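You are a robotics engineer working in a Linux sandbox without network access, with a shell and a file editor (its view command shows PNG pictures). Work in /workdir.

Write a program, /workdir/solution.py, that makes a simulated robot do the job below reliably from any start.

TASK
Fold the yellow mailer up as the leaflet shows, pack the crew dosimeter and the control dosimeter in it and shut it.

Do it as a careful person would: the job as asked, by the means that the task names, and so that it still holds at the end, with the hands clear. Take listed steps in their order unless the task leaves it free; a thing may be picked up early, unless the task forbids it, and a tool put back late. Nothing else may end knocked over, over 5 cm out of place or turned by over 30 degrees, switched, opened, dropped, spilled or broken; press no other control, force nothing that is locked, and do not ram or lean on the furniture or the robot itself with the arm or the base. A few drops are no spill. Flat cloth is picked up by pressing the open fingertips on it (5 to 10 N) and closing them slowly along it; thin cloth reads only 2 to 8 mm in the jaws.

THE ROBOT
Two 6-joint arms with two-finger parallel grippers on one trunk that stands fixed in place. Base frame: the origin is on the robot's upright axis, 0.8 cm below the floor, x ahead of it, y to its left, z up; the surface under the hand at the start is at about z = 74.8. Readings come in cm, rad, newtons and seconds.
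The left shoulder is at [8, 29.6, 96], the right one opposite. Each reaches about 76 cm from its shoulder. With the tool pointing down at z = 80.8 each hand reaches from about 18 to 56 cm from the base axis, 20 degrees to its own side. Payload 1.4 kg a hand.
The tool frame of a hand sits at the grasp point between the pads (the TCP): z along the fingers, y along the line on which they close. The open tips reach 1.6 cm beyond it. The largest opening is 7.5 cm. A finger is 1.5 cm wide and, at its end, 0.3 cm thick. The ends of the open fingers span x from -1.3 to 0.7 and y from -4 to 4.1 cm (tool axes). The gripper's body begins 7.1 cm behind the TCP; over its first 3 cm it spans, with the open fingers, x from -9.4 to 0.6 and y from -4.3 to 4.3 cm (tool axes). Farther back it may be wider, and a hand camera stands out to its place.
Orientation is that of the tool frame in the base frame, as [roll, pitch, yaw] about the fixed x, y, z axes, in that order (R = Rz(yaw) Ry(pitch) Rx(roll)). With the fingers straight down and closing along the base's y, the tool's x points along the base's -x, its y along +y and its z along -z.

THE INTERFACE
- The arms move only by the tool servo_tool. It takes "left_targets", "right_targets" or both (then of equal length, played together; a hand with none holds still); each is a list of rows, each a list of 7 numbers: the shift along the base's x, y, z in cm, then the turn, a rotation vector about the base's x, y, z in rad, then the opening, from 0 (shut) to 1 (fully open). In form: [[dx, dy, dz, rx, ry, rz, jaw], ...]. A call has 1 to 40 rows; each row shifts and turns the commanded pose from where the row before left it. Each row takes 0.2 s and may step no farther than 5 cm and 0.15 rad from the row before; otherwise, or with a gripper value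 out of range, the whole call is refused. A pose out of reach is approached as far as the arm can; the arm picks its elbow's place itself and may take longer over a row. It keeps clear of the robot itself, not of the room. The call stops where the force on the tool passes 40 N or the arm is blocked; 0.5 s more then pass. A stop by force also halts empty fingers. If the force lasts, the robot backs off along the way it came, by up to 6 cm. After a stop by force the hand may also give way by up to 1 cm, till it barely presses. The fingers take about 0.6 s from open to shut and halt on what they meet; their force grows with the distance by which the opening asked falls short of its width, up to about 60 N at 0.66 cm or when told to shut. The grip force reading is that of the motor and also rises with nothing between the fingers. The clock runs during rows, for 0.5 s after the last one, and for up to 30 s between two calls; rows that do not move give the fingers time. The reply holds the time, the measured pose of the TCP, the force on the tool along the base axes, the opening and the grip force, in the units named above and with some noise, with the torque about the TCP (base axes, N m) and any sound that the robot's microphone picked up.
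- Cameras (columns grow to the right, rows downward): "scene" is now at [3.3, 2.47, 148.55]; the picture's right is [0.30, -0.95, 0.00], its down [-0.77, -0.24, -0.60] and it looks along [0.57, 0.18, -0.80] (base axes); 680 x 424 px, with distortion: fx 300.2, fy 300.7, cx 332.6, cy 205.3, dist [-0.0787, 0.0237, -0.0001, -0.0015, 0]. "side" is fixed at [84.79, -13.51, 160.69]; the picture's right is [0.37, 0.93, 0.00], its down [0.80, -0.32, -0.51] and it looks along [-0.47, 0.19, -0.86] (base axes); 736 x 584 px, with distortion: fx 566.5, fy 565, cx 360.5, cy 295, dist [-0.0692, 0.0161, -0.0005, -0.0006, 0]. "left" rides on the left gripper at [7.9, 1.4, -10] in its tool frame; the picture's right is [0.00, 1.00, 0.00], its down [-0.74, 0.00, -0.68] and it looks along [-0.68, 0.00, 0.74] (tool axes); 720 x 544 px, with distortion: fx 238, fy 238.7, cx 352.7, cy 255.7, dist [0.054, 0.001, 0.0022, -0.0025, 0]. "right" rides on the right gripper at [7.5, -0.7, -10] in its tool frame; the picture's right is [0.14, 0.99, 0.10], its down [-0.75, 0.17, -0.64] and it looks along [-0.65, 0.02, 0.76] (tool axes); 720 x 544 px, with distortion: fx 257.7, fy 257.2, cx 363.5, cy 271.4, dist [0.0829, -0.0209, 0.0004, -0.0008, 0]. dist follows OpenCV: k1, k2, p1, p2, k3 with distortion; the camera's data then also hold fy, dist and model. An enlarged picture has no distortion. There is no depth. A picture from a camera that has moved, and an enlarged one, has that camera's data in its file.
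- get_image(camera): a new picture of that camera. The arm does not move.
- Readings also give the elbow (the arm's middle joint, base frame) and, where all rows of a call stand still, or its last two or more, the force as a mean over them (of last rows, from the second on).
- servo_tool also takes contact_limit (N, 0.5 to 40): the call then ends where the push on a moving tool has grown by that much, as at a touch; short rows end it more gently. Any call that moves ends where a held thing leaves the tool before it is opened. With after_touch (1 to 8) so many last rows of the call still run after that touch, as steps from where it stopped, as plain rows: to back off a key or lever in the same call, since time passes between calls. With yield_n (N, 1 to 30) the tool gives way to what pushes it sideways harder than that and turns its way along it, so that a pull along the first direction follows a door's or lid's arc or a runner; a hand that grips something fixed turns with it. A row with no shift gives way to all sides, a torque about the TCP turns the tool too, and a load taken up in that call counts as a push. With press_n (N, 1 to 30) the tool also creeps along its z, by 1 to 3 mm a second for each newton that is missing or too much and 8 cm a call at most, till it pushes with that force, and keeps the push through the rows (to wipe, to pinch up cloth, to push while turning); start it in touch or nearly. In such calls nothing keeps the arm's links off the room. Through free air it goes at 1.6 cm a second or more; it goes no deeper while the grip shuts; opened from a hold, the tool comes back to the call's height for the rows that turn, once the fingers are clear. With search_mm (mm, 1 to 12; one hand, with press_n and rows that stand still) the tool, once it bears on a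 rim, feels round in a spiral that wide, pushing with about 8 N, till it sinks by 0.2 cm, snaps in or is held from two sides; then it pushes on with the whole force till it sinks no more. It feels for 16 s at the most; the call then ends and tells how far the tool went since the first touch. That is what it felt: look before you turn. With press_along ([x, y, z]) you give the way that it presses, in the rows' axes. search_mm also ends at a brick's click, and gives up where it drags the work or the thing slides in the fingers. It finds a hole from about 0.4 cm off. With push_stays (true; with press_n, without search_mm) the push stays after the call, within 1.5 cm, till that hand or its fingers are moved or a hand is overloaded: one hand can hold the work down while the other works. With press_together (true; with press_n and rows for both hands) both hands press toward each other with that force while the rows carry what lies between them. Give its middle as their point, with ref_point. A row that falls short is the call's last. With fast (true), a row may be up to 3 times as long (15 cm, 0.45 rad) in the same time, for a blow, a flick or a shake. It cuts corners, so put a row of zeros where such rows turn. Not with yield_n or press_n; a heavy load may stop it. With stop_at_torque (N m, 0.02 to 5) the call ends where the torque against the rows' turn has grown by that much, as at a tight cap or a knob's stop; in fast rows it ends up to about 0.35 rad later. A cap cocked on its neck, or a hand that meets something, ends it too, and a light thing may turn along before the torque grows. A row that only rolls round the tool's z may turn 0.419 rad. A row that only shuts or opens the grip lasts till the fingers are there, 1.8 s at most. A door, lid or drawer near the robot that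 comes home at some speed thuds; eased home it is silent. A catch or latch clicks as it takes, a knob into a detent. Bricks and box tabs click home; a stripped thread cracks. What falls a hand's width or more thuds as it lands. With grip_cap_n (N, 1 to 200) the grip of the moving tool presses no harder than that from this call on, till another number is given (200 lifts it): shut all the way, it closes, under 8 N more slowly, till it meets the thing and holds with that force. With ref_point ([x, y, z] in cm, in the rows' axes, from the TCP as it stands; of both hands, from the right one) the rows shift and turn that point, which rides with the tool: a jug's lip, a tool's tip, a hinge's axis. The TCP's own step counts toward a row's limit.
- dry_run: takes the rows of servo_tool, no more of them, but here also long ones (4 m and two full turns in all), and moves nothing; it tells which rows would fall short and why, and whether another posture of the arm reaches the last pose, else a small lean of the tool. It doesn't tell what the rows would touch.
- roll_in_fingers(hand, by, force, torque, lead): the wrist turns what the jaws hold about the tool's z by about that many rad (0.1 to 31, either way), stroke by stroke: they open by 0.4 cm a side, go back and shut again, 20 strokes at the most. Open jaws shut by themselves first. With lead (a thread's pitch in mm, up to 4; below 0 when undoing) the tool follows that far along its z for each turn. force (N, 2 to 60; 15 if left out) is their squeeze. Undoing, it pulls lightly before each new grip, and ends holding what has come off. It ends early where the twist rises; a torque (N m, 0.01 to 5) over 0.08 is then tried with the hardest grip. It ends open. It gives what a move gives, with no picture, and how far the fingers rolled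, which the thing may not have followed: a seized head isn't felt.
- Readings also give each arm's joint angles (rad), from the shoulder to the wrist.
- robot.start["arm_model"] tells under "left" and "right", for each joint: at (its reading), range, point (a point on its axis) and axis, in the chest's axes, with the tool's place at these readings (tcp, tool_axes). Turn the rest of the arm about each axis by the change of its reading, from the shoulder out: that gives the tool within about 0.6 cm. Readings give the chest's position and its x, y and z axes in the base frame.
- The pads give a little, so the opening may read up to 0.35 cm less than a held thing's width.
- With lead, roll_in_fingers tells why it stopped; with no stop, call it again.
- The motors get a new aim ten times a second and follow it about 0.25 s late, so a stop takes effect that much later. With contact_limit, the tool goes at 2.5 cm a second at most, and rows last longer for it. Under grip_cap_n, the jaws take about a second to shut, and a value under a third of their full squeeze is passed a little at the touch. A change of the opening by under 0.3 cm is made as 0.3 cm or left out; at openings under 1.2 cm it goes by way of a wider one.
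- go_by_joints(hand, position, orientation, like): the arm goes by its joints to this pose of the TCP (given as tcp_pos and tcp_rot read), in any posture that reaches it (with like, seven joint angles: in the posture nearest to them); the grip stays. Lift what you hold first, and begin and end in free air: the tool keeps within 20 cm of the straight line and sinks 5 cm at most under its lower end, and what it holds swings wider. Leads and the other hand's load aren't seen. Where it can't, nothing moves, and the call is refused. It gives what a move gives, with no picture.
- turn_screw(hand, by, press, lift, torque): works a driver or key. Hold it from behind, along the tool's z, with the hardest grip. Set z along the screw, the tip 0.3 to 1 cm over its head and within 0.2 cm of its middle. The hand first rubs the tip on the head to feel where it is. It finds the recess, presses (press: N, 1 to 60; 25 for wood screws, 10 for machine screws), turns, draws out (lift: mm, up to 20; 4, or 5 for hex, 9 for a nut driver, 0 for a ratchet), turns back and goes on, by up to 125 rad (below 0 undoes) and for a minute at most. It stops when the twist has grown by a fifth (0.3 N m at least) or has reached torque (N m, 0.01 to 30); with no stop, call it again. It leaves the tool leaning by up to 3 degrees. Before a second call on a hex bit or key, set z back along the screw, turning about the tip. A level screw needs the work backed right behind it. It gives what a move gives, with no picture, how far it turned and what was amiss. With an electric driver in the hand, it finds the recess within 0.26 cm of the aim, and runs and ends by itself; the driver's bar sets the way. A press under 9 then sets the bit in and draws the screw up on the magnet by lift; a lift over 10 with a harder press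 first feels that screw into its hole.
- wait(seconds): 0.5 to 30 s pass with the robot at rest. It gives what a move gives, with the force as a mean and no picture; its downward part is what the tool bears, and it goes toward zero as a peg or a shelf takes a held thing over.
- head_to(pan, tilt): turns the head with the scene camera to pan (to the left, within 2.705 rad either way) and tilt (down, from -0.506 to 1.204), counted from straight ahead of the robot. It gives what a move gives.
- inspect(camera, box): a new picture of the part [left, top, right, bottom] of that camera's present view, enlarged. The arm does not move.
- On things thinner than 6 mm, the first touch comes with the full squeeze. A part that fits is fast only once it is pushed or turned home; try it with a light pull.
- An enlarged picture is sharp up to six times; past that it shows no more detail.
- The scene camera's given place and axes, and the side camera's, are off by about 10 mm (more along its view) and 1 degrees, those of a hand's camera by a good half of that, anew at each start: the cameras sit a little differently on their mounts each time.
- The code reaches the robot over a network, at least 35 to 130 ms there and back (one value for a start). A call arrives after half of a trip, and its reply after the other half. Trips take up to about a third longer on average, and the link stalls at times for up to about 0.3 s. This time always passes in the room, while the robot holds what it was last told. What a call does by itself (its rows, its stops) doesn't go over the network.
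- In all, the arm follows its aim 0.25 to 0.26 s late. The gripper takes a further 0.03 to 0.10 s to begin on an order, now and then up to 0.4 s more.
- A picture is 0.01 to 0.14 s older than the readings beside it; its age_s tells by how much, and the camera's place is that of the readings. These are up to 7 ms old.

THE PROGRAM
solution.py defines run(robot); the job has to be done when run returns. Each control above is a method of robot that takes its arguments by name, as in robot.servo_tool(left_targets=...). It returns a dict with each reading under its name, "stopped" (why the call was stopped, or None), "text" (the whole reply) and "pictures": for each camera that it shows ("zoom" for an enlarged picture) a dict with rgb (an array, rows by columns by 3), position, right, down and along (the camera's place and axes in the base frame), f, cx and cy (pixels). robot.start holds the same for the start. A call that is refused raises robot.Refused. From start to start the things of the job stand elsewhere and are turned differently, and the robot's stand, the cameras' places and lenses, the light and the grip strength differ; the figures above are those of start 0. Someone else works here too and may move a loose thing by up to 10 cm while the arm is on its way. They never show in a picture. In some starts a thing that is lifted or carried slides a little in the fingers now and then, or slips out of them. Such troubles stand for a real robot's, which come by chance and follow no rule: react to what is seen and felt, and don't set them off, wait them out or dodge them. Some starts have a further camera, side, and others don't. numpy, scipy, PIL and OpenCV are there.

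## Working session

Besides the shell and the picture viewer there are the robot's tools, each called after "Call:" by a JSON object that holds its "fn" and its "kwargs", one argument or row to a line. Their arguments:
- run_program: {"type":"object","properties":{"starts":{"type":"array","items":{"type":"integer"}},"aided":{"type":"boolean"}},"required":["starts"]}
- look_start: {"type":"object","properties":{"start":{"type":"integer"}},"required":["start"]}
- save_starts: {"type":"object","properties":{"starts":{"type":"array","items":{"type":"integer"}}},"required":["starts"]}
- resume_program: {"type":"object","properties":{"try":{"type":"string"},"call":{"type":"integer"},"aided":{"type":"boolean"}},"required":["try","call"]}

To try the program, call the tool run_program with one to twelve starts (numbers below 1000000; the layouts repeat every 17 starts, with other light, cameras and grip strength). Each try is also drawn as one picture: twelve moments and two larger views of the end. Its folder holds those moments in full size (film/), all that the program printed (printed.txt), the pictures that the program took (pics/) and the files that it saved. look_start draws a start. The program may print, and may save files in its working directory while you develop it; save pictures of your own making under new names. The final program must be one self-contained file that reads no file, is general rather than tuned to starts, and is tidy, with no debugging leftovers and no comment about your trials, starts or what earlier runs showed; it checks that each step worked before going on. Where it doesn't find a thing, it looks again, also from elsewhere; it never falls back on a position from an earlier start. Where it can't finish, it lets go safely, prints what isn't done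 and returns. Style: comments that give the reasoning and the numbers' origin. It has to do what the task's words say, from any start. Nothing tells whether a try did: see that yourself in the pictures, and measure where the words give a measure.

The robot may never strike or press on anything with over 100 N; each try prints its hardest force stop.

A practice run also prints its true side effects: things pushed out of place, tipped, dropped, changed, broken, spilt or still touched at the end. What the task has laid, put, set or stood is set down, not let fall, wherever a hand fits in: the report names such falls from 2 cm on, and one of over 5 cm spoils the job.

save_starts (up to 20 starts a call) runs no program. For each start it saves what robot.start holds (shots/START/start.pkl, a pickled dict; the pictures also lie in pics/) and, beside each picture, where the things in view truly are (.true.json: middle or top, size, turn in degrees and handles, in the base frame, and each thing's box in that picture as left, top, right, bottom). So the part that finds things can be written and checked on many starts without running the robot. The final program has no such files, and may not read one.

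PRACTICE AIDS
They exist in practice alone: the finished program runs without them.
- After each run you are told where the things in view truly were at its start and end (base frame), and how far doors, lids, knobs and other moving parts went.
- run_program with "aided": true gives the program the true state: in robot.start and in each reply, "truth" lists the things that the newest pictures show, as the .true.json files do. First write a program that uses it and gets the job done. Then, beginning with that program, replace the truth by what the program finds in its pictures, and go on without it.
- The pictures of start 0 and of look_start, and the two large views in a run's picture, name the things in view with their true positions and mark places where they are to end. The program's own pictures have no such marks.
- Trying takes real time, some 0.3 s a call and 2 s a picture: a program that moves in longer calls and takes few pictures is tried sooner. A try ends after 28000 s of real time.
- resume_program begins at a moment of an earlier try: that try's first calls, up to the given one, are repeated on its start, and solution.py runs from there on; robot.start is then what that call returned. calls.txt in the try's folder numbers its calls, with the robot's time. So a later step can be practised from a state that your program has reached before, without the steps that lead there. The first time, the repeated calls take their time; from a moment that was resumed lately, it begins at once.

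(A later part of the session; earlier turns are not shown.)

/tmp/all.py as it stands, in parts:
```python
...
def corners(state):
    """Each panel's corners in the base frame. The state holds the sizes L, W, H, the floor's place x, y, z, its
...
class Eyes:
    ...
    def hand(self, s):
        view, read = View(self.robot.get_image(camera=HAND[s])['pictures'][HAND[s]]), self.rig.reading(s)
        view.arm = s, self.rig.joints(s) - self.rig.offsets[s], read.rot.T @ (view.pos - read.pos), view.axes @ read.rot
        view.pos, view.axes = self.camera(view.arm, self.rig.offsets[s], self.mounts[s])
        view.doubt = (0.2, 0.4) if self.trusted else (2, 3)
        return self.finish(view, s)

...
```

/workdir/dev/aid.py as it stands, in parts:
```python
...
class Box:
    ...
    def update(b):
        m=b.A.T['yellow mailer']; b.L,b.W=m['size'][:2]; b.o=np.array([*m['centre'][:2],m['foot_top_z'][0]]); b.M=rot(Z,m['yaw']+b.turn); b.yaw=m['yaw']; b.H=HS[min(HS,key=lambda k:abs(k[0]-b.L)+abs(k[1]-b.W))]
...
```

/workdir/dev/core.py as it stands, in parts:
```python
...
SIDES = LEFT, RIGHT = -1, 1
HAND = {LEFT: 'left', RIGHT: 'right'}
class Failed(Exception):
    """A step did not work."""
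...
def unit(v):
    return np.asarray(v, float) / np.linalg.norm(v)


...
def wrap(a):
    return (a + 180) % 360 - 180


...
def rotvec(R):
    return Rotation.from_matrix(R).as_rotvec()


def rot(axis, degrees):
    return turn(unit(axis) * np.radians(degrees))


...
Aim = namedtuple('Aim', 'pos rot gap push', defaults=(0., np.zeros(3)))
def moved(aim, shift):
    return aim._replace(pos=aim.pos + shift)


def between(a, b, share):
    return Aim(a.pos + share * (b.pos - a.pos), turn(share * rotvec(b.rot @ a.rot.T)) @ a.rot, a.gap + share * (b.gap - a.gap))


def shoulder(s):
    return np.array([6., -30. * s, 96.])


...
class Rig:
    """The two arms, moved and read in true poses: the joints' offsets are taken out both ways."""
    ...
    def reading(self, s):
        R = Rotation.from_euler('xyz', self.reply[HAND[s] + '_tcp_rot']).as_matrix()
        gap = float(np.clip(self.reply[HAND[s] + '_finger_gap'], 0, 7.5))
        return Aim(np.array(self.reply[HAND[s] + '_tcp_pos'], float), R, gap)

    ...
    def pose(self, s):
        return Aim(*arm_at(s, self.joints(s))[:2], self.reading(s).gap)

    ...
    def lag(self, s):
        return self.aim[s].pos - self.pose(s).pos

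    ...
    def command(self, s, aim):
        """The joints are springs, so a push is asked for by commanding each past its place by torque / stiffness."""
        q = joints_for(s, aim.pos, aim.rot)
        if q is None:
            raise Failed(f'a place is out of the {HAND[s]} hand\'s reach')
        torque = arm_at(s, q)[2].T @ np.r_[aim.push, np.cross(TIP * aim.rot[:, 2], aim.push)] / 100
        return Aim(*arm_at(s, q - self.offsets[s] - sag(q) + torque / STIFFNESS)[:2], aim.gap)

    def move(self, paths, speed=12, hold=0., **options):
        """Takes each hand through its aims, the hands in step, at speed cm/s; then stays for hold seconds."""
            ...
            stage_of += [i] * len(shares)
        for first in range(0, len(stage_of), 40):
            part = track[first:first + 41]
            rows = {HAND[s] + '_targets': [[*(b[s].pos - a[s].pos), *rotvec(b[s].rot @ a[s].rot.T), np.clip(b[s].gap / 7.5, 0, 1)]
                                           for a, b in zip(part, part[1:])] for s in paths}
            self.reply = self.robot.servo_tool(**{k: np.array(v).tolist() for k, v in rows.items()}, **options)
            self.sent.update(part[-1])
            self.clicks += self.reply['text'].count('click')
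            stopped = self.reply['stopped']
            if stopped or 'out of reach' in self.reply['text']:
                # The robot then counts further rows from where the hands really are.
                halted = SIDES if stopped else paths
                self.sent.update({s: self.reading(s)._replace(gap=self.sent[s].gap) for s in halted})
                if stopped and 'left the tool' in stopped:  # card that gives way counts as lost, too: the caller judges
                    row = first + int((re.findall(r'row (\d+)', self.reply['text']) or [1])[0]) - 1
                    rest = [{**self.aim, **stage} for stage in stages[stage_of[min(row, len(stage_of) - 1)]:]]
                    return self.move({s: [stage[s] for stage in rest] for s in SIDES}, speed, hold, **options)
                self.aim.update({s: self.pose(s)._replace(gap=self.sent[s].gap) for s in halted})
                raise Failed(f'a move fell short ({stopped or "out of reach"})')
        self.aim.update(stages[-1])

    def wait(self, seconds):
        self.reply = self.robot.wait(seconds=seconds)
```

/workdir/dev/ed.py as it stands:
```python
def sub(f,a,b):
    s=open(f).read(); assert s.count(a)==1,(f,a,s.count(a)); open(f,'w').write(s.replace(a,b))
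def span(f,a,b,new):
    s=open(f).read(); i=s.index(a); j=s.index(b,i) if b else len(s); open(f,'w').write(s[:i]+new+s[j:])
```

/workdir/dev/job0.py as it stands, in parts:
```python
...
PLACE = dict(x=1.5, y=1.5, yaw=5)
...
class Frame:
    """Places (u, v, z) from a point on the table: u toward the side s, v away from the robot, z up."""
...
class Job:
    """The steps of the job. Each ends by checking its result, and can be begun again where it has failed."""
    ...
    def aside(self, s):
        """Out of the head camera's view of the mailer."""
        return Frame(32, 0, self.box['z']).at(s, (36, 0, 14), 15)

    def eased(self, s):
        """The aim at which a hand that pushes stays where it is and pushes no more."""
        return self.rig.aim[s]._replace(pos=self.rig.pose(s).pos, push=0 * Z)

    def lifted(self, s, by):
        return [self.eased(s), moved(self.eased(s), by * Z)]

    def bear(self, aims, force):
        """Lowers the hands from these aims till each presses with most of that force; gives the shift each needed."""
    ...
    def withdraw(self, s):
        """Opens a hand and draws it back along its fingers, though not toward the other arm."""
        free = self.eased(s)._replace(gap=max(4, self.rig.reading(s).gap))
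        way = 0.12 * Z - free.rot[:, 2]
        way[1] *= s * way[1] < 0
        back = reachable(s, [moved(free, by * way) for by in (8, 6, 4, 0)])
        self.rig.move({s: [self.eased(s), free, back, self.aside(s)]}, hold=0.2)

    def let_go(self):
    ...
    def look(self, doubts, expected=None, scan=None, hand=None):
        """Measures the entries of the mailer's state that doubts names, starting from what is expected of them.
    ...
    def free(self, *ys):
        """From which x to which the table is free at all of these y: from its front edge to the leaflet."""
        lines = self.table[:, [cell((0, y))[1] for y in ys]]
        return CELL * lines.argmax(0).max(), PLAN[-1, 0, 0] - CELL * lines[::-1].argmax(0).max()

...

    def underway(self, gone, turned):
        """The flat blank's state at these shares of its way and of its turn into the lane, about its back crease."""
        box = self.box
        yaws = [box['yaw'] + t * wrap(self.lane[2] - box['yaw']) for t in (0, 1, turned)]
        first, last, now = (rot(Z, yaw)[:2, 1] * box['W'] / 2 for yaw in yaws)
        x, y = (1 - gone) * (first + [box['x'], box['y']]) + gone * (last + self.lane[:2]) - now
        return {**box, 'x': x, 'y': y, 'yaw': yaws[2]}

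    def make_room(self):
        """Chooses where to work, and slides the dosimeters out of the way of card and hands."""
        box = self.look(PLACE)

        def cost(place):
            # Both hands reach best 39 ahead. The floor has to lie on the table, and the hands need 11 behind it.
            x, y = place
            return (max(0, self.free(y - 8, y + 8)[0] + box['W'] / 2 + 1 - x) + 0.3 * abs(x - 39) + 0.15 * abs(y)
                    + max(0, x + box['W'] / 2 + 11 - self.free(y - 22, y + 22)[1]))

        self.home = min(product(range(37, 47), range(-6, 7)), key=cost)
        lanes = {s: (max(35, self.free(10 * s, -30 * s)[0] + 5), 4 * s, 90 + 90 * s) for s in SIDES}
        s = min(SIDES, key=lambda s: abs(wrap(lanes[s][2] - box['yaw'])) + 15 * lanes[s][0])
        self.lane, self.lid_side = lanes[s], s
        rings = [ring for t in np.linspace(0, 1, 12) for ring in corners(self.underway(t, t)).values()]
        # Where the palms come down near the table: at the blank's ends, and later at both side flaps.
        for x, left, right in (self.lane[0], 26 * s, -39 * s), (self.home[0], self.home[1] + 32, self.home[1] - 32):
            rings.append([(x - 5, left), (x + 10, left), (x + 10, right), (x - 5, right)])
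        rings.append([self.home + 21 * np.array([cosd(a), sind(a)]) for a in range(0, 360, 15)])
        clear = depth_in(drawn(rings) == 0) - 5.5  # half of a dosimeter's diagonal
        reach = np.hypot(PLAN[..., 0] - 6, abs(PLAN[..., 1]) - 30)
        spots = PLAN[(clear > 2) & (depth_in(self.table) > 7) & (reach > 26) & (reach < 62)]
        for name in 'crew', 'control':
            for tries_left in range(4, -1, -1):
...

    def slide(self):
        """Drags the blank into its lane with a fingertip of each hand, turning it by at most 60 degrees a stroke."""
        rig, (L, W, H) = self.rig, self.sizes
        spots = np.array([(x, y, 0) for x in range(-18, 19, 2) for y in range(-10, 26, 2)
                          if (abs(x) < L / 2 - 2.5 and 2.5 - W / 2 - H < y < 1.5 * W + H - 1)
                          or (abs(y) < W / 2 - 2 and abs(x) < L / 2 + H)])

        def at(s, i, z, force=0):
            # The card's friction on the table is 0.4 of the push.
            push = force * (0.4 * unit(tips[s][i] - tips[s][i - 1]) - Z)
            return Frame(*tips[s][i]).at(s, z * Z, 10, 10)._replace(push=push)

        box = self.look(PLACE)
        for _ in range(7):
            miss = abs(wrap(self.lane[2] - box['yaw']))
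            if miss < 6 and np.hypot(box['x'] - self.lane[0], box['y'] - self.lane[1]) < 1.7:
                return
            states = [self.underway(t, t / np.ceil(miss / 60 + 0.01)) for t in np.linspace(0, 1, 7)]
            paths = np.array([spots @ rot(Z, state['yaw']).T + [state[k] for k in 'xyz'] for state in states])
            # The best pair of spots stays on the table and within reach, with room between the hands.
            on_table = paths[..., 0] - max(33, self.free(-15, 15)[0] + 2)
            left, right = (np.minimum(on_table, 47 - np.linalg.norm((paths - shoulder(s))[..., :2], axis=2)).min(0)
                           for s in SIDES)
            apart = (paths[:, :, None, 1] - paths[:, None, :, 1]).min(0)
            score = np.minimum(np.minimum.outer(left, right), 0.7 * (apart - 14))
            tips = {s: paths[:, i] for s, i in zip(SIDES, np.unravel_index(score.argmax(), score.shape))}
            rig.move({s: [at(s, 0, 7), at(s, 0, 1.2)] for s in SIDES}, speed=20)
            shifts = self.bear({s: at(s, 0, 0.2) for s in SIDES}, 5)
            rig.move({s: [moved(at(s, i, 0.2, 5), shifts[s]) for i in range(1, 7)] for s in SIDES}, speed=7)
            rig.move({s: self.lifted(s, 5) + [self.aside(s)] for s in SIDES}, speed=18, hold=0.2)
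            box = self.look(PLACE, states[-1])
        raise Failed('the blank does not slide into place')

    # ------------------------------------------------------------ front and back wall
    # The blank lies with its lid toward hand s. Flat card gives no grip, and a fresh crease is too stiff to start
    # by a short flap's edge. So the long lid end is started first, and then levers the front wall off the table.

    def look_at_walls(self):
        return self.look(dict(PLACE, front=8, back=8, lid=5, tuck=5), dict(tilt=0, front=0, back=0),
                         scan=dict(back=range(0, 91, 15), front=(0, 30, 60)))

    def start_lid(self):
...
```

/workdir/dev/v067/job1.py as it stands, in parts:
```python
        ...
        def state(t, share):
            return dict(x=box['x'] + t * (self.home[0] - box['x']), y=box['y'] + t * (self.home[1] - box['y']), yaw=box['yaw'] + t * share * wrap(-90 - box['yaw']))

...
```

```bash
cd /workdir/dev && cat ed.py lib.py sm.sh l3.sh lk.py vl.py m.py ev.py; ls /workdir/runs | tail -30; grep -h "reach\|would meet" /workdir/runs/075_*/log.txt | cut -c1-330 | head -20
```

```text
def sub(f,a,b):
    s=open(f).read(); assert s.count(a)==1,(f,a,s.count(a)); open(f,'w').write(s.replace(a,b))
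def span(f,a,b,new):
    s=open(f).read(); i=s.index(a); j=s.index(b,i) if b else len(s); open(f,'w').write(s[:i]+new+s[j:])
import glob as _g, os as _o, sys
sys.path.insert(0,'/workdir/dev')
from util import *
open('/tmp/all.py','w').write('\n'.join(open('/workdir/dev/'+_f).read() for _f in ['core.py','see.py','eyes.py']+sorted(_o.path.basename(f) for f in _g.glob('/workdir/dev/job[0-8].py'))))
exec(compile(open('/tmp/all.py').read(),'/tmp/all.py','exec'))
np.set_printoptions(precision=2,suppress=True,linewidth=200)
def mkview(d):
    v=View.__new__(View); vars(v).update(d); v.rgb=cv2.imdecode(d['rgb'],-1); v.hidden=cv2.imdecode(d['hidden'],-1)
    red, green, blue = np.moveaxis(cv2.GaussianBlur(v.rgb.astype('f4'), (0, 0), 0.8), 2, 0)
    v.yellow = (np.minimum(red, green) - blue) / (np.minimum(red, green) + 15)
    return v
#!/bin/bash
# sm.sh run : retries and oddities
for d in /workdir/runs/$1*; do echo "# $(basename $d)"; grep -E "RETRY|leant|thud|IK!|stops so far" $d/log.txt | cut -c1-130 | awk '!s[$2]++' | head -6; done
#!/bin/bash
/workdir/dev/l.sh "$1" "$2" "$3" "$4" 400 | sed -E 's/ [lr]([fb]e|O|T|I)=(8[5-9]|9[0-6])//g; s/ [FB]=(8[7-9]|9[0-1])//g; s/ 7[2-5]\.[0-9]\]/]/g' | cut -c1-${5:-220}
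from lib import *
import re
SH={'front wall':'front','back wall':'back','lid':'lid','tuck flap':'tuck'}
for s,a in HAND.items():
    for n,m in (('front ear','front ear'),('back ear','back ear'),('outer wall','outer'),('wall top','top'),('inner wall','inner'),('lid wing','wing')): SH[a+' '+n]=(m,s)
for d in sorted(sum((glob.glob(f'/workdir/runs/{a}*') for a in sys.argv[1:]),[])):
    Ls=pickle.load(open(d+'/looks.pkl','rb')); ag=re.findall(r'LOOK \S+ \[(\d+) (\d+)',open(d+'/log.txt').read()); print(d[14:])
    for l,a in zip(Ls,ag):
        T=l['truth']; b=l['after']; bad=[f"{k}={b.get(k,0):.0f}/{T[n]['now']:.0f}" for n,k in SH.items() if n in T and k in l['a'][0] and abs(b.get(k,0)-T[n]['now'])>9]
        r=int(a[0])/max(1,int(a[1]))
        if bad or r<.85: print('  ',l['tag'],f'{r:.2f}',*bad)
from lib import *
def overlay(v,st,col=(255,0,0),img=None):
    im=v.rgb.copy() if img is None else img
    if img is None: im[v.hidden>0]=im[v.hidden>0]//2+np.array([0,0,60],np.uint8)
    for ring in corners(st).values():
        cv2.polylines(im,[np.round(v.project(ring)[0]).astype('i4')],True,col,1)
    return im
if __name__=='__main__':
    ims=[]
    for run,idx in (('068_start43',1),('068_start41',0),('068_start41',1)):
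        Ls=[l for l in pickle.load(open(f'/workdir/runs/{run}/looks.pkl','rb')) if l['tag'].startswith('view_lid')]
        l=Ls[idx]
        for d in l['views']:
            v=mkview(d); ims.append(overlay(v,l['after']))
        print(run,idx,l['before']['lid'],l['before']['tuck'],l['after']['lid'],l['after']['tuck'])
        for a in range(-10,91,10): print(a,[mkview(d).overlap({**l['before'],'lid':a}) for d in l['views']],end='; ')
        print()
    montage(ims,2,'/tmp/a.png',600)
#!/usr/bin/env python3
import sys; sys.path.insert(0,'/workdir/dev')
from util import *
# m.py run pattern cols width [slice]
run=sorted(glob.glob('/workdir/runs/*'))[-1] if sys.argv[1]=='-' else glob.glob(f'/workdir/runs/{sys.argv[1]}*')[0]
fs=[f for f in sorted(glob.glob(run+'/pics/*'+sys.argv[2]+'*.png')) if not os.path.basename(f).startswith('000')]
if len(sys.argv)>5: fs=eval('fs['+sys.argv[5]+']')
ims=[]
for f in fs:
    im=np.array(Image.open(f).convert('RGB')); cv2.putText(im,os.path.basename(f)[:-4],(5,22),0,.7,(255,255,255),2); ims.append(im)
montage(ims,int(sys.argv[3]),'/tmp/a.png',int(sys.argv[4])); print(run,len(fs))
#!/usr/bin/env python3
"""ev.py runs from to keys : a table of true angles after each move"""
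import sys,glob,re
runs,a,b,keys=sys.argv[1].split(','),sys.argv[2],sys.argv[3],sys.argv[4].split(',')
for d in sorted(sum((glob.glob(f'/workdir/runs/{r}*') for r in runs),[])):
    t=open(d+'/log.txt').read()
    if '== '+a not in t: continue
    t=t[t.index('== '+a):]; t=t[:t.index('== '+b)] if '== '+b in t else t
    out=[];last=None
    for l in t.split('\n'):
        if l.startswith('=='): out.append('|')
        if l.startswith('RETRY'): out.append('RETRY')
        if '::' not in l: continue
        v=[(re.findall(rf' {k}=(-?\d+)',l.split('::')[1]) or ['0'])[0] for k in keys]
        if last is None or max(abs(int(x)-int(y)) for x,y in zip(v,last))>1:
            tag=l.split()[1]; out.append(tag[0]+tag.split(':')[1]+'='+'/'.join(v)); last=v
    print(d[14:17],d.split('start')[1],*out[:40])
062_start17
063_start17
064_start17
065_start17
066_start17
067_start34
067_start37
067_start39
067_start42
068_start35
068_start36
068_start40
068_start41
068_start43
068_start44
068_start45
068_start55
069_start55
070_start40
071_start0
072_start55
073_start35
074_start0
075_start38
075_start46
075_start47
075_start48
075_start49
075_start50
075_start51
RETRY a place is out of the left hand's reach
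RETRY a place is out of the left hand's reach
RETRY a place is out of the left hand's reach
FAILED a place is out of the left hand's reach
88 slide:28 l e[1.1 -0.2 -0.0] F[2 -0 7] r e[-0.4 -0.3 0.1] F[-0 -2 5] left hand out of reach, approached as far as the arm can: row 14 (row 14: the arm would me :: [38.1 -4.7 73.9] -27/0 
RETRY a move fell short (out of reach)
115 slide:28 l e[1.4 -0.4 0.0] F[3 -0 6] r e[0.4 -0.6 -0.0] F[2 -2 4] left hand out of reach, approached as far as the arm can: row 19 (row 19: the arm would me :: [41.3 1.6 74.0] 143/0 
RETRY a move fell short (out of reach)
92 slide:28 l e[2.0 -0.7 -0.3] F[2 -1 2] r e[-0.2 -1.5 -0.7] F[-0 1 1] left hand out of reach, approached as far as the arm can: row 17 (row 17: the arm would me :: [35.0 -5.8 74.1] -57/11 B=-2
RETRY a move fell short (out of reach)
94 withdraw:6 l e[-3.9 -32.0 -14.6] F[1 0 -0] g3.99 left hand out of reach, approached as far as the arm can: row 4 (row 4: the arm would meet :: [29.7 -3.0 72.7] -75/20 B=-2
```

```bash
cd /workdir/runs; for r in 075_start48 075_start49 075_start50; do echo "## $r"; sed -n '/== slide/,/== fold_walls/p' $r/log.txt | cut -c1-200 | head -24; grep -n "reach" $r/calls.txt | cut -c1-420 | head -3; done
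```

```text
## 075_start48
== slide
   LOOK slide:12 [376 377] [43.2 -10.7 73.8] -59/0    TRUE [43.7 -9.5 73.9] -57/0 
83 slide:26 l e[0.1 -0.4 0.2] F[1 -0 1] r e[0.3 0.1 0.2] F[0 0 1] :: [43.7 -9.5 73.9] -57/0 
85 bear:5 l e[-0.3 0.2 -0.1] F[-1 1 5] r e[-0.4 -0.4 0.0] F[-1 -1 5] :: [43.7 -9.5 73.9] -57/0 
88 slide:28 l e[1.1 -0.2 -0.0] F[2 -0 7] r e[-0.4 -0.3 0.1] F[-0 -2 5] left hand out of reach, approached as far as the arm can: row 14 (row 14: the arm would me :: [38.1 -4.7 73.9] -27/0 
RETRY a move fell short (out of reach)
94 withdraw:6 l e[-2.7 1.7 -1.7] F[-0 -0 -0] :: [34.9 -2.8 73.9] -37/0 
98 withdraw:6 r e[0.2 0.6 -0.6] F[-1 -0 -0] :: [35.4 -3.3 73.9] -37/0 
   LOOK slide:12 [355 378] [35.1 -4.3 73.8] -39/0    TRUE [35.4 -3.3 73.9] -37/0 
102 slide:26 l e[-2.6 1.9 -1.2] F[1 1 1] r e[0.1 0.7 -0.2] F[-0 0 0] :: [35.4 -3.3 73.9] -37/0 
103 bear:5 l e[-2.6 2.0 -0.3] F[-1 1 13] r e[-0.1 0.4 -0.0] F[-1 0 9] :: [35.4 -3.3 73.9] -37/0 
106 slide:28 l e[1.8 0.2 -0.3] F[7 0 11] r e[-2.6 -0.8 -0.1] F[-5 -4 13] :: [35.2 -2.8 73.9] -29/0 
109 slide:29 l e[-2.8 2.1 -1.7] F[-2 -1 -0] r e[-0.0 0.6 -0.4] F[-1 1 -0] :: [34.5 -2.3 73.9] -28/0 
   LOOK slide:30 [331 378] [34.2 -3.2 73.8] -30/0    TRUE [34.5 -2.3 73.9] -28/0 
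112 slide:26 l e[-2.7 1.6 -1.2] F[1 1 3] r e[0.4 0.7 -0.3] F[-0 -1 1] :: [34.5 -2.3 73.9] -28/0 
114 bear:5 l e[-2.7 1.8 -0.3] F[-1 0 13] r e[0.1 0.5 -0.0] F[-1 -0 7] :: [34.5 -2.3 73.9] -28/0 
116 slide:28 l e[1.3 0.5 -0.3] F[7 1 12] r e[-1.8 -0.5 -0.1] F[-6 -5 10] :: [34.6 -2.0 73.9] -21/0 
119 slide:29 l e[-2.7 1.9 -1.5] F[-1 -1 1] r e[0.1 0.6 -0.7] F[0 0 -0] :: [34.0 -1.6 73.9] -20/0 
   LOOK slide:30 [320 377] [33.8 -2.5 73.8] -22/0    TRUE [34.0 -1.6 73.9] -20/0 
122 slide:26 l e[-2.7 2.0 -1.2] F[-1 -0 2] r e[0.1 0.6 -0.4] F[-1 -0 1] :: [34.0 -1.6 73.9] -20/0 
124 bear:5 l e[-2.8 2.0 -0.3] F[-1 -0 12] r e[-0.1 0.5 0.0] F[-2 -0 8] :: [34.0 -1.6 73.9] -20/0 
126 slide:28 l e[1.3 0.9 -0.4] F[5 0 9] r e[-2.3 0.0 -0.1] F[-4 -3 8] :: [34.1 -1.6 73.9] -19/0 
130 slide:29 l e[-3.0 1.8 -1.7] F[0 -1 0] r e[0.2 0.3 -0.5] F[0 -0 0] :: [33.9 -1.4 73.9] -18/0 
   LOOK slide:30 [316 373] [33.7 -2.4 73.8] -20/0    TRUE [33.9 -1.4 73.9] -18/0 
## 075_start49
== slide
   LOOK slide:12 [359 360] [52.0 -7.3 74.0] 119/0    TRUE [52.3 -7.7 74.0] 119/0 
108 slide:26 l e[0.0 -0.1 0.3] F[0 -0 0] r e[0.1 -0.1 0.6] F[-2 -1 1] :: [52.3 -7.7 74.0] 119/0 
110 bear:5 l e[-0.4 0.4 -0.1] F[0 0 4] r e[-0.6 -0.3 -0.2] F[0 -0 4] :: [52.3 -7.7 74.0] 119/0 
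115 slide:28 l e[1.4 -0.4 0.0] F[3 -0 6] r e[0.4 -0.6 -0.0] F[2 -2 4] left hand out of reach, approached as far as the arm can: row 19 (row 19: the arm would me :: [41.3 1.6 74.0] 143/0 
RETRY a move fell short (out of reach)
120 withdraw:6 l e[-2.6 1.7 -1.2] F[1 0 1] :: [40.9 2.2 74.0] 142/0 
126 withdraw:6 r e[-2.4 0.6 -1.4] F[-0 0 -0] :: [40.3 2.1 74.0] 142/0 
   LOOK slide:12 [357 364] [39.6 2.5 74.0] 143/0    TRUE [40.3 2.1 74.0] 142/0 
129 slide:26 l e[-2.5 1.7 -1.0] F[-0 -0 1] r e[-2.4 0.6 -1.1] F[1 -0 2] :: [40.3 2.1 74.0] 142/0 
131 bear:5 l e[-2.6 1.7 -0.3] F[-1 0 10] r e[-2.4 0.5 -0.2] F[-0 -2 12] :: [40.3 2.1 74.0] 142/0 
134 slide:28 l e[0.7 1.2 -0.2] F[5 1 12] r e[-4.0 -0.3 -0.2] F[-4 -6 14] :: [37.8 5.0 74.0] 158/0 
138 slide:29 l e[-2.7 1.7 -1.4] F[-2 -1 0] r e[-2.5 0.7 -1.4] F[-2 1 -1] :: [36.8 5.6 74.0] 160/0 
   LOOK slide:30 [216 360] [36.3 5.8 74.0] 162/0    TRUE [36.8 5.6 74.0] 160/0 
141 slide:26 l e[-2.5 1.7 -1.0] F[-2 0 0] r e[-2.4 0.7 -1.1] F[0 -0 2] :: [36.8 5.6 74.0] 160/0 
142 bear:5 l e[-2.5 1.8 -0.3] F[0 1 12] r e[-2.4 0.6 -0.2] F[-1 -2 14] :: [36.8 5.6 74.0] 160/0 
145 slide:28 l e[0.5 1.7 -0.2] F[5 2 12] r e[-5.1 1.0 -0.3] F[-7 0 12] :: [36.8 5.6 74.0] 160/0 
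148 slide:29 l e[-2.6 1.7 -1.4] F[-0 -0 0] r e[-2.3 0.6 -1.5] F[2 -1 0] :: [36.2 5.9 74.0] 160/0 
   LOOK slide:30 [322 361] [35.6 6.3 74.0] 161/0    TRUE [36.2 5.9 74.0] 160/0 
151 slide:26 l e[-2.4 1.6 -1.1] F[1 -0 0] r e[-2.4 0.6 -1.1] F[-0 -1 0] :: [36.3 5.9 74.0] 160/0 
153 bear:5 l e[-2.4 1.7 -0.2] F[-0 1 12] r e[-2.3 0.5 -0.2] F[-1 -2 12] :: [36.3 5.9 74.0] 160/0 
155 slide:28 l e[0.1 2.3 -0.2] F[4 3 12] r e[-5.0 0.9 -0.3] F[-4 0 10] :: [36.4 5.7 74.0] 162/0 
159 slide:29 l e[-2.6 1.7 -1.3] F[-2 -0 -0] r e[-2.3 0.6 -1.5] F[1 1 -1] :: [35.7 6.1 74.0] 162/0 
   LOOK slide:30 [285 362] [35.2 6.3 74.0] 163/0    TRUE [35.7 6.1 74.0] 162/0 
## 075_start50
== slide
   LOOK slide:12 [371 371] [46.4 -12.0 73.6] -71/0    TRUE [46.5 -12.4 73.5] -72/0 
86 slide:26 l e[-0.0 -0.4 0.5] F[2 -2 1] r e[0.4 -0.3 0.2] F[-1 -1 0] :: [46.5 -12.4 73.5] -72/0 
88 bear:5 l e[-0.4 0.4 -0.1] F[-1 0 4] r e[-0.3 -0.5 -0.1] F[-0 -0 4] :: [46.5 -12.4 73.5] -72/0 
92 slide:28 l e[2.0 -0.7 -0.3] F[2 -1 2] r e[-0.2 -1.5 -0.7] F[-0 1 1] left hand out of reach, approached as far as the arm can: row 17 (row 17: the arm would me :: [35.0 -5.8 74.1] -57/11 B=-2
RETRY a move fell short (out of reach)
94 withdraw:6 l e[-3.9 -32.0 -14.6] F[1 0 -0] g3.99 left hand out of reach, approached as far as the arm can: row 4 (row 4: the arm would meet :: [29.7 -3.0 72.7] -75/20 B=-2
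100 withdraw:6 l e[0.0 0.4 -0.0] F[-0 2 0] :: [28.7 -2.7 72.8] -76/11 B=-3 lid=-2
105 withdraw:6 r e[-0.4 0.1 -0.1] F[-1 0 -0] :: [28.6 -2.9 73.4] -76/2 
   LOOK slide:12 [304 377] [28.2 -2.6 73.6] -75/0    TRUE [28.6 -2.9 73.4] -76/2 
109 slide:26 l e[0.1 0.3 0.1] F[-2 0 0] r e[-0.2 0.2 0.2] F[1 0 1] :: [28.6 -2.9 73.4] -76/2 
111 bear:5 l e[-0.6 0.9 -0.2] F[-1 0 5] r e[-0.8 -0.3 -0.0] F[-1 -0 4] :: [28.6 -2.9 73.5] -76/0 
114 slide:28 l e[-0.2 0.5 -0.2] F[4 -1 4] r e[-0.5 -0.3 0.0] F[-3 -2 4] :: [32.7 -1.6 73.5] -49/0 
118 slide:29 l e[-0.0 0.5 -0.0] F[0 0 -0] r e[-0.2 0.0 -0.1] F[-0 1 -1] :: [32.7 -1.5 73.5] -49/0 
   LOOK slide:30 [322 380] [32.3 -1.3 73.6] -48/0    TRUE [32.7 -1.5 73.5] -49/0 
120 slide:26 l e[-0.1 0.2 0.3] F[1 -1 1] r e[-0.4 0.2 0.0] F[-0 0 1] :: [32.7 -1.5 73.5] -49/0 
122 bear:5 l e[-0.7 0.6 -0.2] F[-0 -0 6] r e[-0.9 -0.3 -0.0] F[-1 -1 6] :: [32.7 -1.5 73.5] -49/0 
126 slide:28 l e[0.2 0.6 -0.2] F[3 0 4] r e[-1.3 -0.1 0.0] F[-4 -2 2] :: [35.6 -1.6 73.5] -22/0 
129 slide:29 l e[0.1 0.5 -0.1] F[-0 -0 0] r e[-0.5 0.2 -0.1] F[-0 0 0] :: [35.6 -1.6 73.5] -21/0 
   LOOK slide:30 [336 381] [35.3 -1.3 73.6] -21/0    TRUE [35.6 -1.6 73.5] -21/0 
133 slide:26 l e[0.0 0.3 0.2] F[-1 -0 1] r e[-0.4 0.2 -0.2] F[-1 -0 0] :: [35.6 -1.6 73.5] -21/0 
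134 bear:5 l e[-0.7 0.8 -0.2] F[-0 1 5] r e[-0.7 -0.2 -0.0] F[-1 -0 6] :: [35.6 -1.6 73.5] -21/0 
137 slide:28 l e[0.1 0.7 -0.1] F[4 -0 3] r e[0.0 -0.1 -0.0] F[-1 0 5] :: [38.1 -3.3 73.5] -4/0 
140 slide:29 l e[-0.2 0.6 -0.0] F[-0 -1 0] r e[-0.6 0.0 -0.3] F[0 -1 -0] :: [38.1 -3.2 73.5] -4/0 
```

```bash
cd /workdir/runs; ls 075_start48; grep -rh "short by" --include=*.txt . | cut -c1-420 | sort | uniq | head -8; sed -n 1,5p 075_start48/calls.txt | cut -c1-200
```

```text
calls.txt
check.pkl
film
film.png
hist.pkl
log.txt
looks.pkl
pics
printed.txt
solution.py
truth.json
16.0  | r [ 32.38 -28.57 102.34] e[ -5.62 -31.57  -2.66] a[-63.5 -73.5  72.4] F[-0.9, -0.3, -0.5] g7.5 right hand out of reach, approached as far as the arm can: row 14 (row 14: joint 4 at its end (1 is at the shoulder); short by 0.2 cm and 0.07 rad)
3.1  | r [ 32.36 -29.29 103.06] e[-2.64 -9.29 -4.94] a[-0.1 -0.2  0.1] F[-0.2, 0.4, -0.2] g7.5 right hand out of reach, approached as far as the arm can: row 5 (row 5: joint 4 at its end (1 is at the shoulder); short by 3.4 cm and 0.0 rad)
3.9  | r [ 32.36 -28.65 102.78] e[ -5.64 -31.65  -2.22] a[-81.  -39.6  39.2] F[-1.6, -0.1, -1.9] g7.5 right hand out of reach, approached as far as the arm can: row 1 (row 1: joint 4 at its end (1 is at the shoulder); short by 0.7 cm and 0.052 rad)
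HALT B 102 ['left hand out of reach, approached as far as the arm can: row 7 (row 7: joint 4 at its end (1 is at the shoulder); short by 1.4 cm and 0.0 rad)']
HALT I 160 ['left hand out of reach, approached as far as the arm can: row 1 (row 1: the arm would meet the other arm; short by 0.7 cm and 0.052 rad)']
HALT before ear ["left hand out of reach, approached as far as the arm can: row 6 (row 6: the arm would meet the robot's body; short by 2.2 cm and 0.017 rad)"]
HALT edge off ['left hand out of reach, approached as far as the arm can: row 2 (row 2: the arm would meet the other arm; short by 0.2 cm and 0.105 rad)', 'stops so far: 1, the hardest at 40 N']
HALT hold above ["left hand out of reach, approached as far as the arm can: row 2 (row 2: the arm can't take that pose from this posture; short by 1.1 cm and 0.035 rad)"]
1 1.1 s wait
2 3.7 s servo_tool
3 4.8 s head_to
4 5.9 s wait
5 5.9 s get_image
```

```bash
cd /workdir/dev && mkdir -p v075 && cp core.py see.py eyes.py job?.py harness.py v075/ && cat core.py > /workdir/solution.py && cat >> /workdir/solution.py <<'E'
def run(robot):
    np.set_printoptions(precision=2,suppress=True)
    rig=Rig(robot); R=np.diag([-1.,1,-1])@rot(X,15); A=Aim(np.array([32.,36,90]),R,4)
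    def mean(tag):
        out=[];rr=[]
        for d in 1,-1:
            rig.move({-1:[moved(A,d*np.array([2,2,2.])),A]},hold=.4); out.append(rig.pose(-1).pos-A.pos); rr.append(np.degrees(rotvec(rig.pose(-1).rot@R.T)))
        print(tag,*out,np.mean(out,0),np.mean(rr,0))
    rig.move({-1:A}); mean('first')
    for k in range(2):
        try: rig.move({-1:Aim(np.array([30.,-3+k,95]),R,4,np.array([-3,2,-5.]))},speed=12)
        except Failed as e: print(e,[l for l in rig.reply['text'].split('\n') if 'reach' in l],rig.reply['stopped'])
        rig.move({-1:A}); mean('after halt')
        c=rig.command(-1,A); t=rig.reply['t']
        try: rig.reply=robot.go_by_joints(hand='left',position=c.pos.tolist(),orientation=Rotation.from_matrix(c.rot).as_euler('xyz').tolist())
        except robot.Refused as e: print('refused',e)
        print(rig.reply['t']-t,rig.pose(-1).pos-A.pos,rig.reply.get('stopped'),rig.reply['text'][-200:])
        rig.sent[-1]=c; mean('after joints')
E
```

```text
(no output)
```

Call:
{"fn": "run_program", "kwargs": {
  "starts": [0],
  "aided": true
}}

```text
start 0: the program ran to its end; ended at 34 s after 17 calls; force stops 0; side effects: none; picture: runs/076_start0/film.png
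truly, at the start (base frame, cm): yellow mailer middle [38.9, 10.6, 74.9], turned -24.0 degrees; crew dosimeter middle [29.8, 34.0, 75.7], turned -125.0 degrees; yellow mailer inside top [39.1, 11.0, 75.0], turned -24.0 degrees; control dosimeter middle [36.5, -17.2, 75.7], turned 42.0 degrees; yellow mailer left back ear middle [31.5, 22.9, 74.9], turned to 0.0 degrees (shut 90.0, open 0.0); yellow mailer left lid wing middle [36.2, 30.3, 74.9], turned to 0.0 degrees (shut 90.0, open 0.0); yellow mailer left outer wall middle [28.0, 15.5, 74.9], turned to -0.0 degrees (shut 90.0, open 0.0); yellow mailer front wall middle [35.5, 3.0, 74.9], turned to 0.0 degrees (shut 90.0, open 0.0); yellow mailer left wall top middle [25.5, 16.6, 74.9], turned to 0.0 degrees (shut 90.0, open 0.0); yellow mailer left inner wall middle [23.1, 17.7, 74.9], turned to 0.0 degrees (shut 90.0, open 0.0); yellow mailer left front ear middle [24.8, 7.9, 74.9], turned to -0.0 degrees (shut 90.0, open 0.0); yellow mailer back wall middle [42.3, 18.3, 74.9], turned to -0.0 degrees (shut 90.0, open 0.0); yellow mailer lid middle [45.7, 25.8, 74.9], turned to -0.0 degrees (shut 90.0, open 0.0); yellow mailer right front ear middle [46.3, -1.7, 74.9], turned to -0.0 degrees (shut 90.0, open 0.0); yellow mailer tuck flap middle [48.9, 33.1, 74.9], turned to -0.0 degrees (shut 90.0, open 0.0); yellow mailer right back ear middle [53.0, 13.3, 74.9], turned to 0.0 degrees (shut 90.0, open 0.0)
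truly, at the end (base frame, cm): yellow mailer middle [38.9, 10.6, 74.9], turned -24.0 degrees; crew dosimeter middle [29.8, 34.0, 75.7], turned -125.0 degrees; yellow mailer inside top [39.1, 11.0, 75.0], turned -24.0 degrees; control dosimeter middle [36.5, -17.2, 75.7], turned 42.0 degrees; yellow mailer left lid wing middle [36.2, 30.3, 74.9], turned to 0.0 degrees (shut 90.0, open 0.0); yellow mailer left back ear middle [31.5, 22.9, 74.9], turned to 0.0 degrees (shut 90.0, open 0.0); yellow mailer lid middle [45.7, 25.8, 74.9], turned to -0.0 degrees (shut 90.0, open 0.0); yellow mailer tuck flap middle [48.9, 33.1, 74.9], turned to -0.0 degrees (shut 90.0, open 0.0); yellow mailer front wall middle [35.5, 3.0, 74.9], turned to 0.0 degrees (shut 90.0, open 0.0); yellow mailer left front ear middle [24.8, 7.9, 74.9], turned to -0.0 degrees (shut 90.0, open 0.0); yellow mailer back wall middle [42.3, 18.3, 74.9], turned to -0.0 degrees (shut 90.0, open 0.0); yellow mailer left inner wall middle [23.1, 17.7, 74.9], turned to 0.0 degrees (shut 90.0, open 0.0); yellow mailer left wall top middle [25.5, 16.6, 74.9], turned to 0.0 degrees (shut 90.0, open 0.0); yellow mailer left outer wall middle [28.0, 15.5, 74.9], turned to -0.0 degrees (shut 90.0, open 0.0); yellow mailer right front ear middle [46.3, -1.7, 74.9], turned to -0.0 degrees (shut 90.0, open 0.0); yellow mailer right lid wing middle [55.3, 21.8, 74.9], turned to 0.0 degrees (shut 90.0, open 0.0)
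truly, parts that move: yellow mailer left back ear turns from 90 (shut) to 0 (open) degrees: 0 at the start, 0 to 0 on the way, 0 at the end; yellow mailer left lid wing turns from 90 (shut) to 0 (open) degrees: 0 at the start, 0 to 0 on the way, 0 at the end; yellow mailer left outer wall turns from 90 (shut) to 0 (open) degrees: -0 at the start, -0 to -0 on the way, -0 at the end; yellow mailer front wall turns from 90 (shut) to 0 (open) degrees: 0 at the start, 0 to 0 on the way, 0 at the end; yellow mailer left wall top turns from 90 (shut) to 0 (open) degrees: 0 at the start, 0 to 0 on the way, 0 at the end; yellow mailer left inner wall turns from 90 (shut) to 0 (open) degrees: 0 at the start, 0 to 0 on the way, 0 at the end; yellow mailer left front ear turns from 90 (shut) to 0 (open) degrees: -0 at the start, -0 to -0 on the way, -0 at the end; yellow mailer back wall turns from 90 (shut) to 0 (open) degrees: -0 at the start, -0 to -0 on the way, -0 at the end
first [-0.09  0.23 -0.1 ] [-0.09 -0.03  0.06] [-0.09  0.1  -0.02] [0.21 0.1  0.03]
a move fell short (out of reach) ['left hand out of reach, approached as far as the arm can: row 12 (row 12: the arm would meet the other arm; short by 0.3 cm and 0.0 rad)'] None
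after halt [-0.03 -0.21 -0.07] [ 0.06 -0.26 -0.06] [ 0.02 -0.23 -0.07] [ 0.51  0.34 -0.15]
0.8000000000000007 [-0.02 -0.02 -0.04] None  0.0, 1.389, 1.323, 1.562, 0.833]
right_elbow: [14.6, -20.51, 120.08]
chest position: [0.0, -0.01, 95.99]
chest axes: [[1.0, 0.0, 0.0], [0.0, 1.0, 0.0], [0.0, 0.0, 1.0]]
head pan, tilt: [0.302, 0.932]
after joints [-0.02  0.12 -0.04] [-0.11 -0.08 -0.02] [-0.06  0.02 -0.03] [ 0.24  0.19 -0.09]
a move fell short (out of reach) ['left hand out of reach, approached as far as the arm can: row 13 (row 13: the arm would meet the other arm; short by 1.8 cm and 0.0 rad)'] None
after halt [ 0.16 -0.22 -0.17] [ 0.07 -0.33 -0.13] [ 0.12 -0.27 -0.15] [0.86 0.34 0.2 ]
0.8000000000000007 [-0.06 -0.03 -0.11] None  0.0, 1.389, 1.323, 1.562, 0.833]
right_elbow: [14.6, -20.51, 120.08]
chest position: [0.0, -0.01, 95.99]
chest axes: [[1.0, 0.0, 0.0], [0.0, 1.0, 0.0], [0.0, 0.0, 1.0]]
head pan, tilt: [0.302, 0.932]
after joints [-0.13  0.11 -0.16] [-0.09 -0.05 -0.07] [-0.11  0.03 -0.12] [ 0.1   0.3  -0.12]
```

```bash
cd /workdir/dev && cat > /tmp/e.py <<'E'
from ed import *
span('core.py',"            stopped = self.reply['stopped']\n","    def wait(",'''            stopped = self.reply['stopped']
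            if stopped or 'out of reach' in self.reply['text']:
                row = min(first + int((re.findall(r'row (\\d+)', self.reply['text']) or [1])[0]), len(stage_of))
                if stopped:  # further rows count from where the hands really are
                    self.sent.update({s: self.reading(s)._replace(gap=self.sent[s].gap) for s in SIDES})
                else:  # they count from somewhere along the row that fell short
                    self.sent.update({s: between(track[row - 1][s], track[row][s], 0.5) for s in paths})
                if stopped and 'left the tool' in stopped:  # card that gives way counts as lost, too: the caller judges
                    rest = [{**self.aim, **stage} for stage in stages[stage_of[row - 1]:]]
                    return self.move({s: [stage[s] for stage in rest] for s in SIDES}, speed, hold, **options)
                self.aim.update({s: self.pose(s)._replace(gap=self.sent[s].gap) for s in SIDES})
                raise Failed(f'a move fell short ({stopped or "out of reach"})')
        self.aim.update(stages[-1])

    def steer(self, s, path, speed, others=()):
        """Takes a hand that the card resists from aim to aim, making up for most of its lag; gives the last trim."""
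        trim = 0 * Z
        for aim in path:
            self.move({s: moved(aim, trim), **dict(others)}, speed)
            trim = np.clip(0.3 * trim + 0.7 * self.lag(s), -1.5, 1.5)
        return trim

    def settle(self, s):
        """Rows are relative, so a move that fell short leaves an error behind. Naming the pose outright ends it."""
        pos, R = self.sent[s][:2]
        with suppress(self.robot.Refused):
            self.reply = self.robot.go_by_joints(hand=HAND[s], position=pos.tolist(),
                                                 orientation=Rotation.from_matrix(R).as_euler('xyz').tolist())

''')
sub('job0.py',"""        self.rig.move({s: [self.eased(s), free, back, self.aside(s)]}, hold=0.2)
""","""        self.rig.move({s: [self.eased(s), free, back, self.aside(s)]})
        self.rig.settle(s)
""")
span('job0.py',"    def underway(self","    def make_room(",'''    def in_lane(self, box):
        x, y, yaw = self.lane
        return abs(wrap(box['yaw'] - yaw)) < 6 and np.hypot(box['x'] - x, box['y'] - y) < 1.7

    def stroke(self, box):
        """The next stroke that drags the flat blank toward its lane: its states, and each fingertip's path."""
        (L, W, H), miss = self.sizes, wrap(self.lane[2] - box['yaw'])
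        spots = np.array([(x, y, 0) for x in range(-18, 19, 2) for y in range(-10, 26, 2)
                          if (abs(x) < L / 2 - 2.5 and 2.5 - W / 2 - H < y < 1.5 * W + H - 1)
                          or (abs(y) < W / 2 - 2 and abs(x) < L / 2 + H)])

        def underway(gone, turned):
            """The blank after that share of its way, turned by that angle about its back crease."""
            first, last, now = (rot(Z, box['yaw'] + angle)[:2, 1] * W / 2 for angle in (0, miss, turned))
            x, y = (1 - gone) * (first + [box['x'], box['y']]) + gone * (last + self.lane[:2]) - now
            return {**box, 'x': x, 'y': y, 'yaw': box['yaw'] + turned}

        def plan(gone, most):
            states = [underway(t * gone, t * miss / np.ceil(abs(miss) / most + 0.01)) for t in np.linspace(0, 1, 7)]
            paths = np.array([spots @ rot(Z, state['yaw']).T + [state[k] for k in 'xyz'] for state in states])
            # The best pair of spots stays on the table and within reach, with room between the hands.
            on_table = paths[..., 0] - max(33, self.free(-15, 15)[0] + 2)
            left, right = (np.minimum(on_table, 47 - np.linalg.norm((paths - shoulder(s))[..., :2], axis=2)).min(0)
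                           for s in SIDES)
            apart = (paths[:, :, None, 1] - paths[:, None, :, 1]).min(0)
            margin = np.minimum(np.minimum.outer(left, right), 0.7 * (apart - 14))
            best = np.unravel_index(margin.argmax(), margin.shape)
            return min(margin.max(), 0), states, {s: paths[:, i] for s, i in zip(SIDES, best)}

        return max((plan(gone, most) for most in (60, 35, 20) for gone in (1, 0.6, 0.3)), key=lambda p: p[0])[1:]

''')
sub('job0.py',"""        rings = [ring for t in np.linspace(0, 1, 12) for ring in corners(self.underway(t, t)).values()]
""","""        states = [box]
        while not self.in_lane(states[-1]) and len(states) < 70:
            states += self.stroke(states[-1])[0]
        rings = [ring for state in states for ring in corners(state).values()]
""")
span('job0.py',"    def slide(self","    # ------------------------------------------------------------ front and back wall",'''    def slide(self):
        """Drags the blank into its lane with a fingertip of each hand."""
        def at(s, i, z, force=0):
            # The card's friction on the table is 0.4 of the push.
            push = force * (0.4 * unit(tips[s][i] - tips[s][i - 1]) - Z)
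            return Frame(*tips[s][i]).at(s, z * Z, 10, 10)._replace(push=push)

        rig, box = self.rig, self.look(PLACE)
        for _ in range(9):
            if self.in_lane(box):
                return
            states, tips = self.stroke(box)
            rig.move({s: [at(s, 0, 7), at(s, 0, 1.2)] for s in SIDES}, speed=20)
            shifts = self.bear({s: at(s, 0, 0.2) for s in SIDES}, 5)
            rig.move({s: [moved(at(s, i, 0.2, 5), shifts[s]) for i in range(1, 7)] for s in SIDES}, speed=7)
            rig.move({s: self.lifted(s, 5) + [self.aside(s)] for s in SIDES}, speed=18, hold=0.2)
            box = self.look(PLACE, states[-1])
        raise Failed('the blank does not slide into place')

''')
E
PYTHONPATH=. python3 /tmp/e.py; cat mock.py | head -50; cat > pl.py <<'E'
from lib import *
import time
def fancy(x):
    if isinstance(x,tuple) and len(x) and isinstance(x[0],str) and x[0] in('Aim','Brick'): return globals()[x[0]](*x[1:])
    if isinstance(x,dict): return {k:fancy(v) for k,v in x.items()}
    return x
seen=set()
for d in sorted(glob.glob('/workdir/runs/*/check.pkl'))[::-1]:
    try: C=pickle.load(open(d,'rb'))
    except Exception: continue
    n=int(d.split('start')[1].split('/')[0])
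    if 'slide' not in C or n in seen or 'job' not in C['slide'][1]: continue
    j=Job.__new__(Job); vars(j).update(fancy(C['slide'][1]['job']))
    if not getattr(j,'lane',None) or getattr(j,'table',None) is None: continue
    seen.add(n); b=j.box; out=[]; t=time.time()
    while not j.in_lane(b) and len(out)<12:
        st,tips=j.stroke(b); b=st[-1]
        out.append(f"({b['x']:.0f},{b['y']:.0f},{b['yaw']:.0f} x{min(tips[s][:,0].min() for s in SIDES):.0f} a{(tips[-1][:,1]-tips[1][:,1]).min():.0f} r{max(np.linalg.norm((tips[s]-shoulder(s))[:,:2],axis=1).max() for s in SIDES):.0f})")
    print(n,n%17,f"edge{j.free(-15,15)[0]:.0f} {j.box['x']:.0f},{j.box['y']:.0f},{j.box['yaw']:.0f}",*out,round(time.time()-t,1))
E
python3 pl.py
```

```text
"""Runs the steps on kinematics alone and reports the least leeway."""
from lib import *
import sys
LOW={}
def mmove(self,paths,speed=12,hold=0,**kw):
    f=sys._getframe(1)
    while f.f_code.co_name in('pinch','pin','bear'): f=f.f_back
    tag=f'{f.f_code.co_name}:{f.f_lineno-f.f_code.co_firstlineno}'
    for s,p in paths.items():
        p=[self.aim[s]]+([p] if isinstance(p,Aim) else p)
        for a,b in zip(p,p[1:]):
            for t in (.33,.67,1):
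                c=Aim(a.pos+t*(b.pos-a.pos),turn(t*rotvec(b.rot@a.rot.T))@a.rot); m=leeway(s,c)
                pts=c.pos+np.array([[9.8,2,-13],[9.8,-2,-13],[9.8,0,-10],[-10,4.5,-8],[-10,-4.5,-8],[-8,0,-16]])@c.rot.T
                beam=min([x-17 for x,y,z in pts if z<91 and abs(y)<40]+[9])
                o=LOW.setdefault(tag,[9,None,9,None])
                if m<o[0]: o[:2]=m,(CASE,s,joints_for(s,c.pos,c.rot))
                if beam<o[2]: o[2:]=beam,CASE
        self.aim[s]=p[-1]
Rig.move=mmove; Rig.wait=lambda s,t:0; Rig.pose=lambda self,s:self.aim[s]
def mk(L,W,H,z):
    j=Job.__new__(Job); j.rig=Rig.__new__(Rig); j.box=dict(L=L,W=W,H=H,z=z); j.rig.aim={s:j.aside(s) for s in SIDES}; j.rig.reply=dict(text='click'); j.rig.heard=1
    j.rig.reading=lambda s:j.rig.aim[s]._replace(gap=.13)
    j.holder=None; j.rig.force=lambda s:99*Z; j.rig.clicks=2
    return j
def mlook(self,doubts,expected={},scan={},hand=None):
    self.box={**self.box,**expected}
    if 'lid' in doubts: self.box.setdefault('lid',5)
    return self.box
Job.look=mlook
snap=lambda j:0
import lib; lib.snap=snap; lib.require=lambda *a:0
if __name__=='__main__':
    for D in ((15.6,12.7,5.7),(17.4,10.6,4.7),(18.4,11.8,5.8)):
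        for z in (73,75):
            for x1,x2 in ((35,37),(41,44)):
                CASE=(D,z,x1,x2); j=mk(*D,z); j.lid_side=1; j.home=(x2,0); j.box.update(x=x1,y=4,yaw=180)
                for w,f,*a in STEPS[3:]:
                    if not w.startswith('pack'): f(j,*a)
    for k,o in LOW.items():
        if o[0]<.12: print(k,round(o[0],2),o[1])
        if o[2]<1: print(k,'beam',round(o[2],1),o[3])
51 0 edge25 38,10,-25 (35,-4,-0 x37 a18 r44) 0.0
50 16 edge32 46,-12,-71 (43,-10,-54 x34 a16 r46) (42,-9,-27 x35 a15 r47) (40,-6,0 x36 a20 r46) (37,-4,0 x41 a30 r41) 0.0
49 15 edge27 52,-7,119 (46,-3,150 x35 a14 r47) (41,-0,180 x35 a20 r45) (35,4,180 x37 a26 r43) 0.0
48 14 edge28 43,-11,-59 (41,-10,-29 x34 a16 r46) (39,-7,-0 x34 a23 r46) (35,-4,-0 x39 a28 r40) 0.0
47 13 edge24 39,-12,-94 (31,2,-137 x35 a17 r45) (35,4,-180 x35 a17 r44) 0.0
46 12 edge26 47,-2,150 (41,1,180 x35 a20 r45) (35,4,180 x37 a22 r44) 0.0
38 4 edge22 34,7,166 (35,4,180 x36 a18 r41) 0.0
55 4 edge22 34,7,166 (35,4,180 x35 a18 r41) 0.0
45 11 edge37 47,-4,-157 (44,1,-180 x40 a27 r46) (41,4,-180 x43 a24 r45) 0.0
44 10 edge20 37,9,136 (35,4,180 x35 a16 r44) 0.0
43 9 edge26 39,1,-140 (35,4,-180 x35 a16 r45) 0.0
41 7 edge20 40,-6,-134 (35,4,-180 x35 a17 r45) 0.0
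40 6 edge26 38,-3,-78 (35,-4,-39 x35 a16 r46) (35,-4,0 x35 a18 r44) 0.0
36 2 edge28 40,2,-86 (35,-2,-43 x35 a17 r45) (35,-4,-0 x35 a17 r45) 0.0
35 1 edge20 34,7,159 (35,4,180 x35 a16 r42) 0.0
42 8 edge36 42,15,-99 (35,-2,-50 x39 a16 r46) (38,-3,-25 x40 a26 r45) (40,-4,0 x41 a20 r45) 0.0
39 5 edge24 35,5,-91 (33,5,-135 x35 a16 r47) (35,4,-180 x35 a18 r45) 0.0
37 3 edge27 50,9,88 (47,5,70 x35 a14 r47) (41,-1,35 x34 a15 r46) (35,-4,0 x35 a17 r45) 0.0
34 0 edge25 38,10,-24 (35,-4,0 x37 a18 r44) 0.0
```

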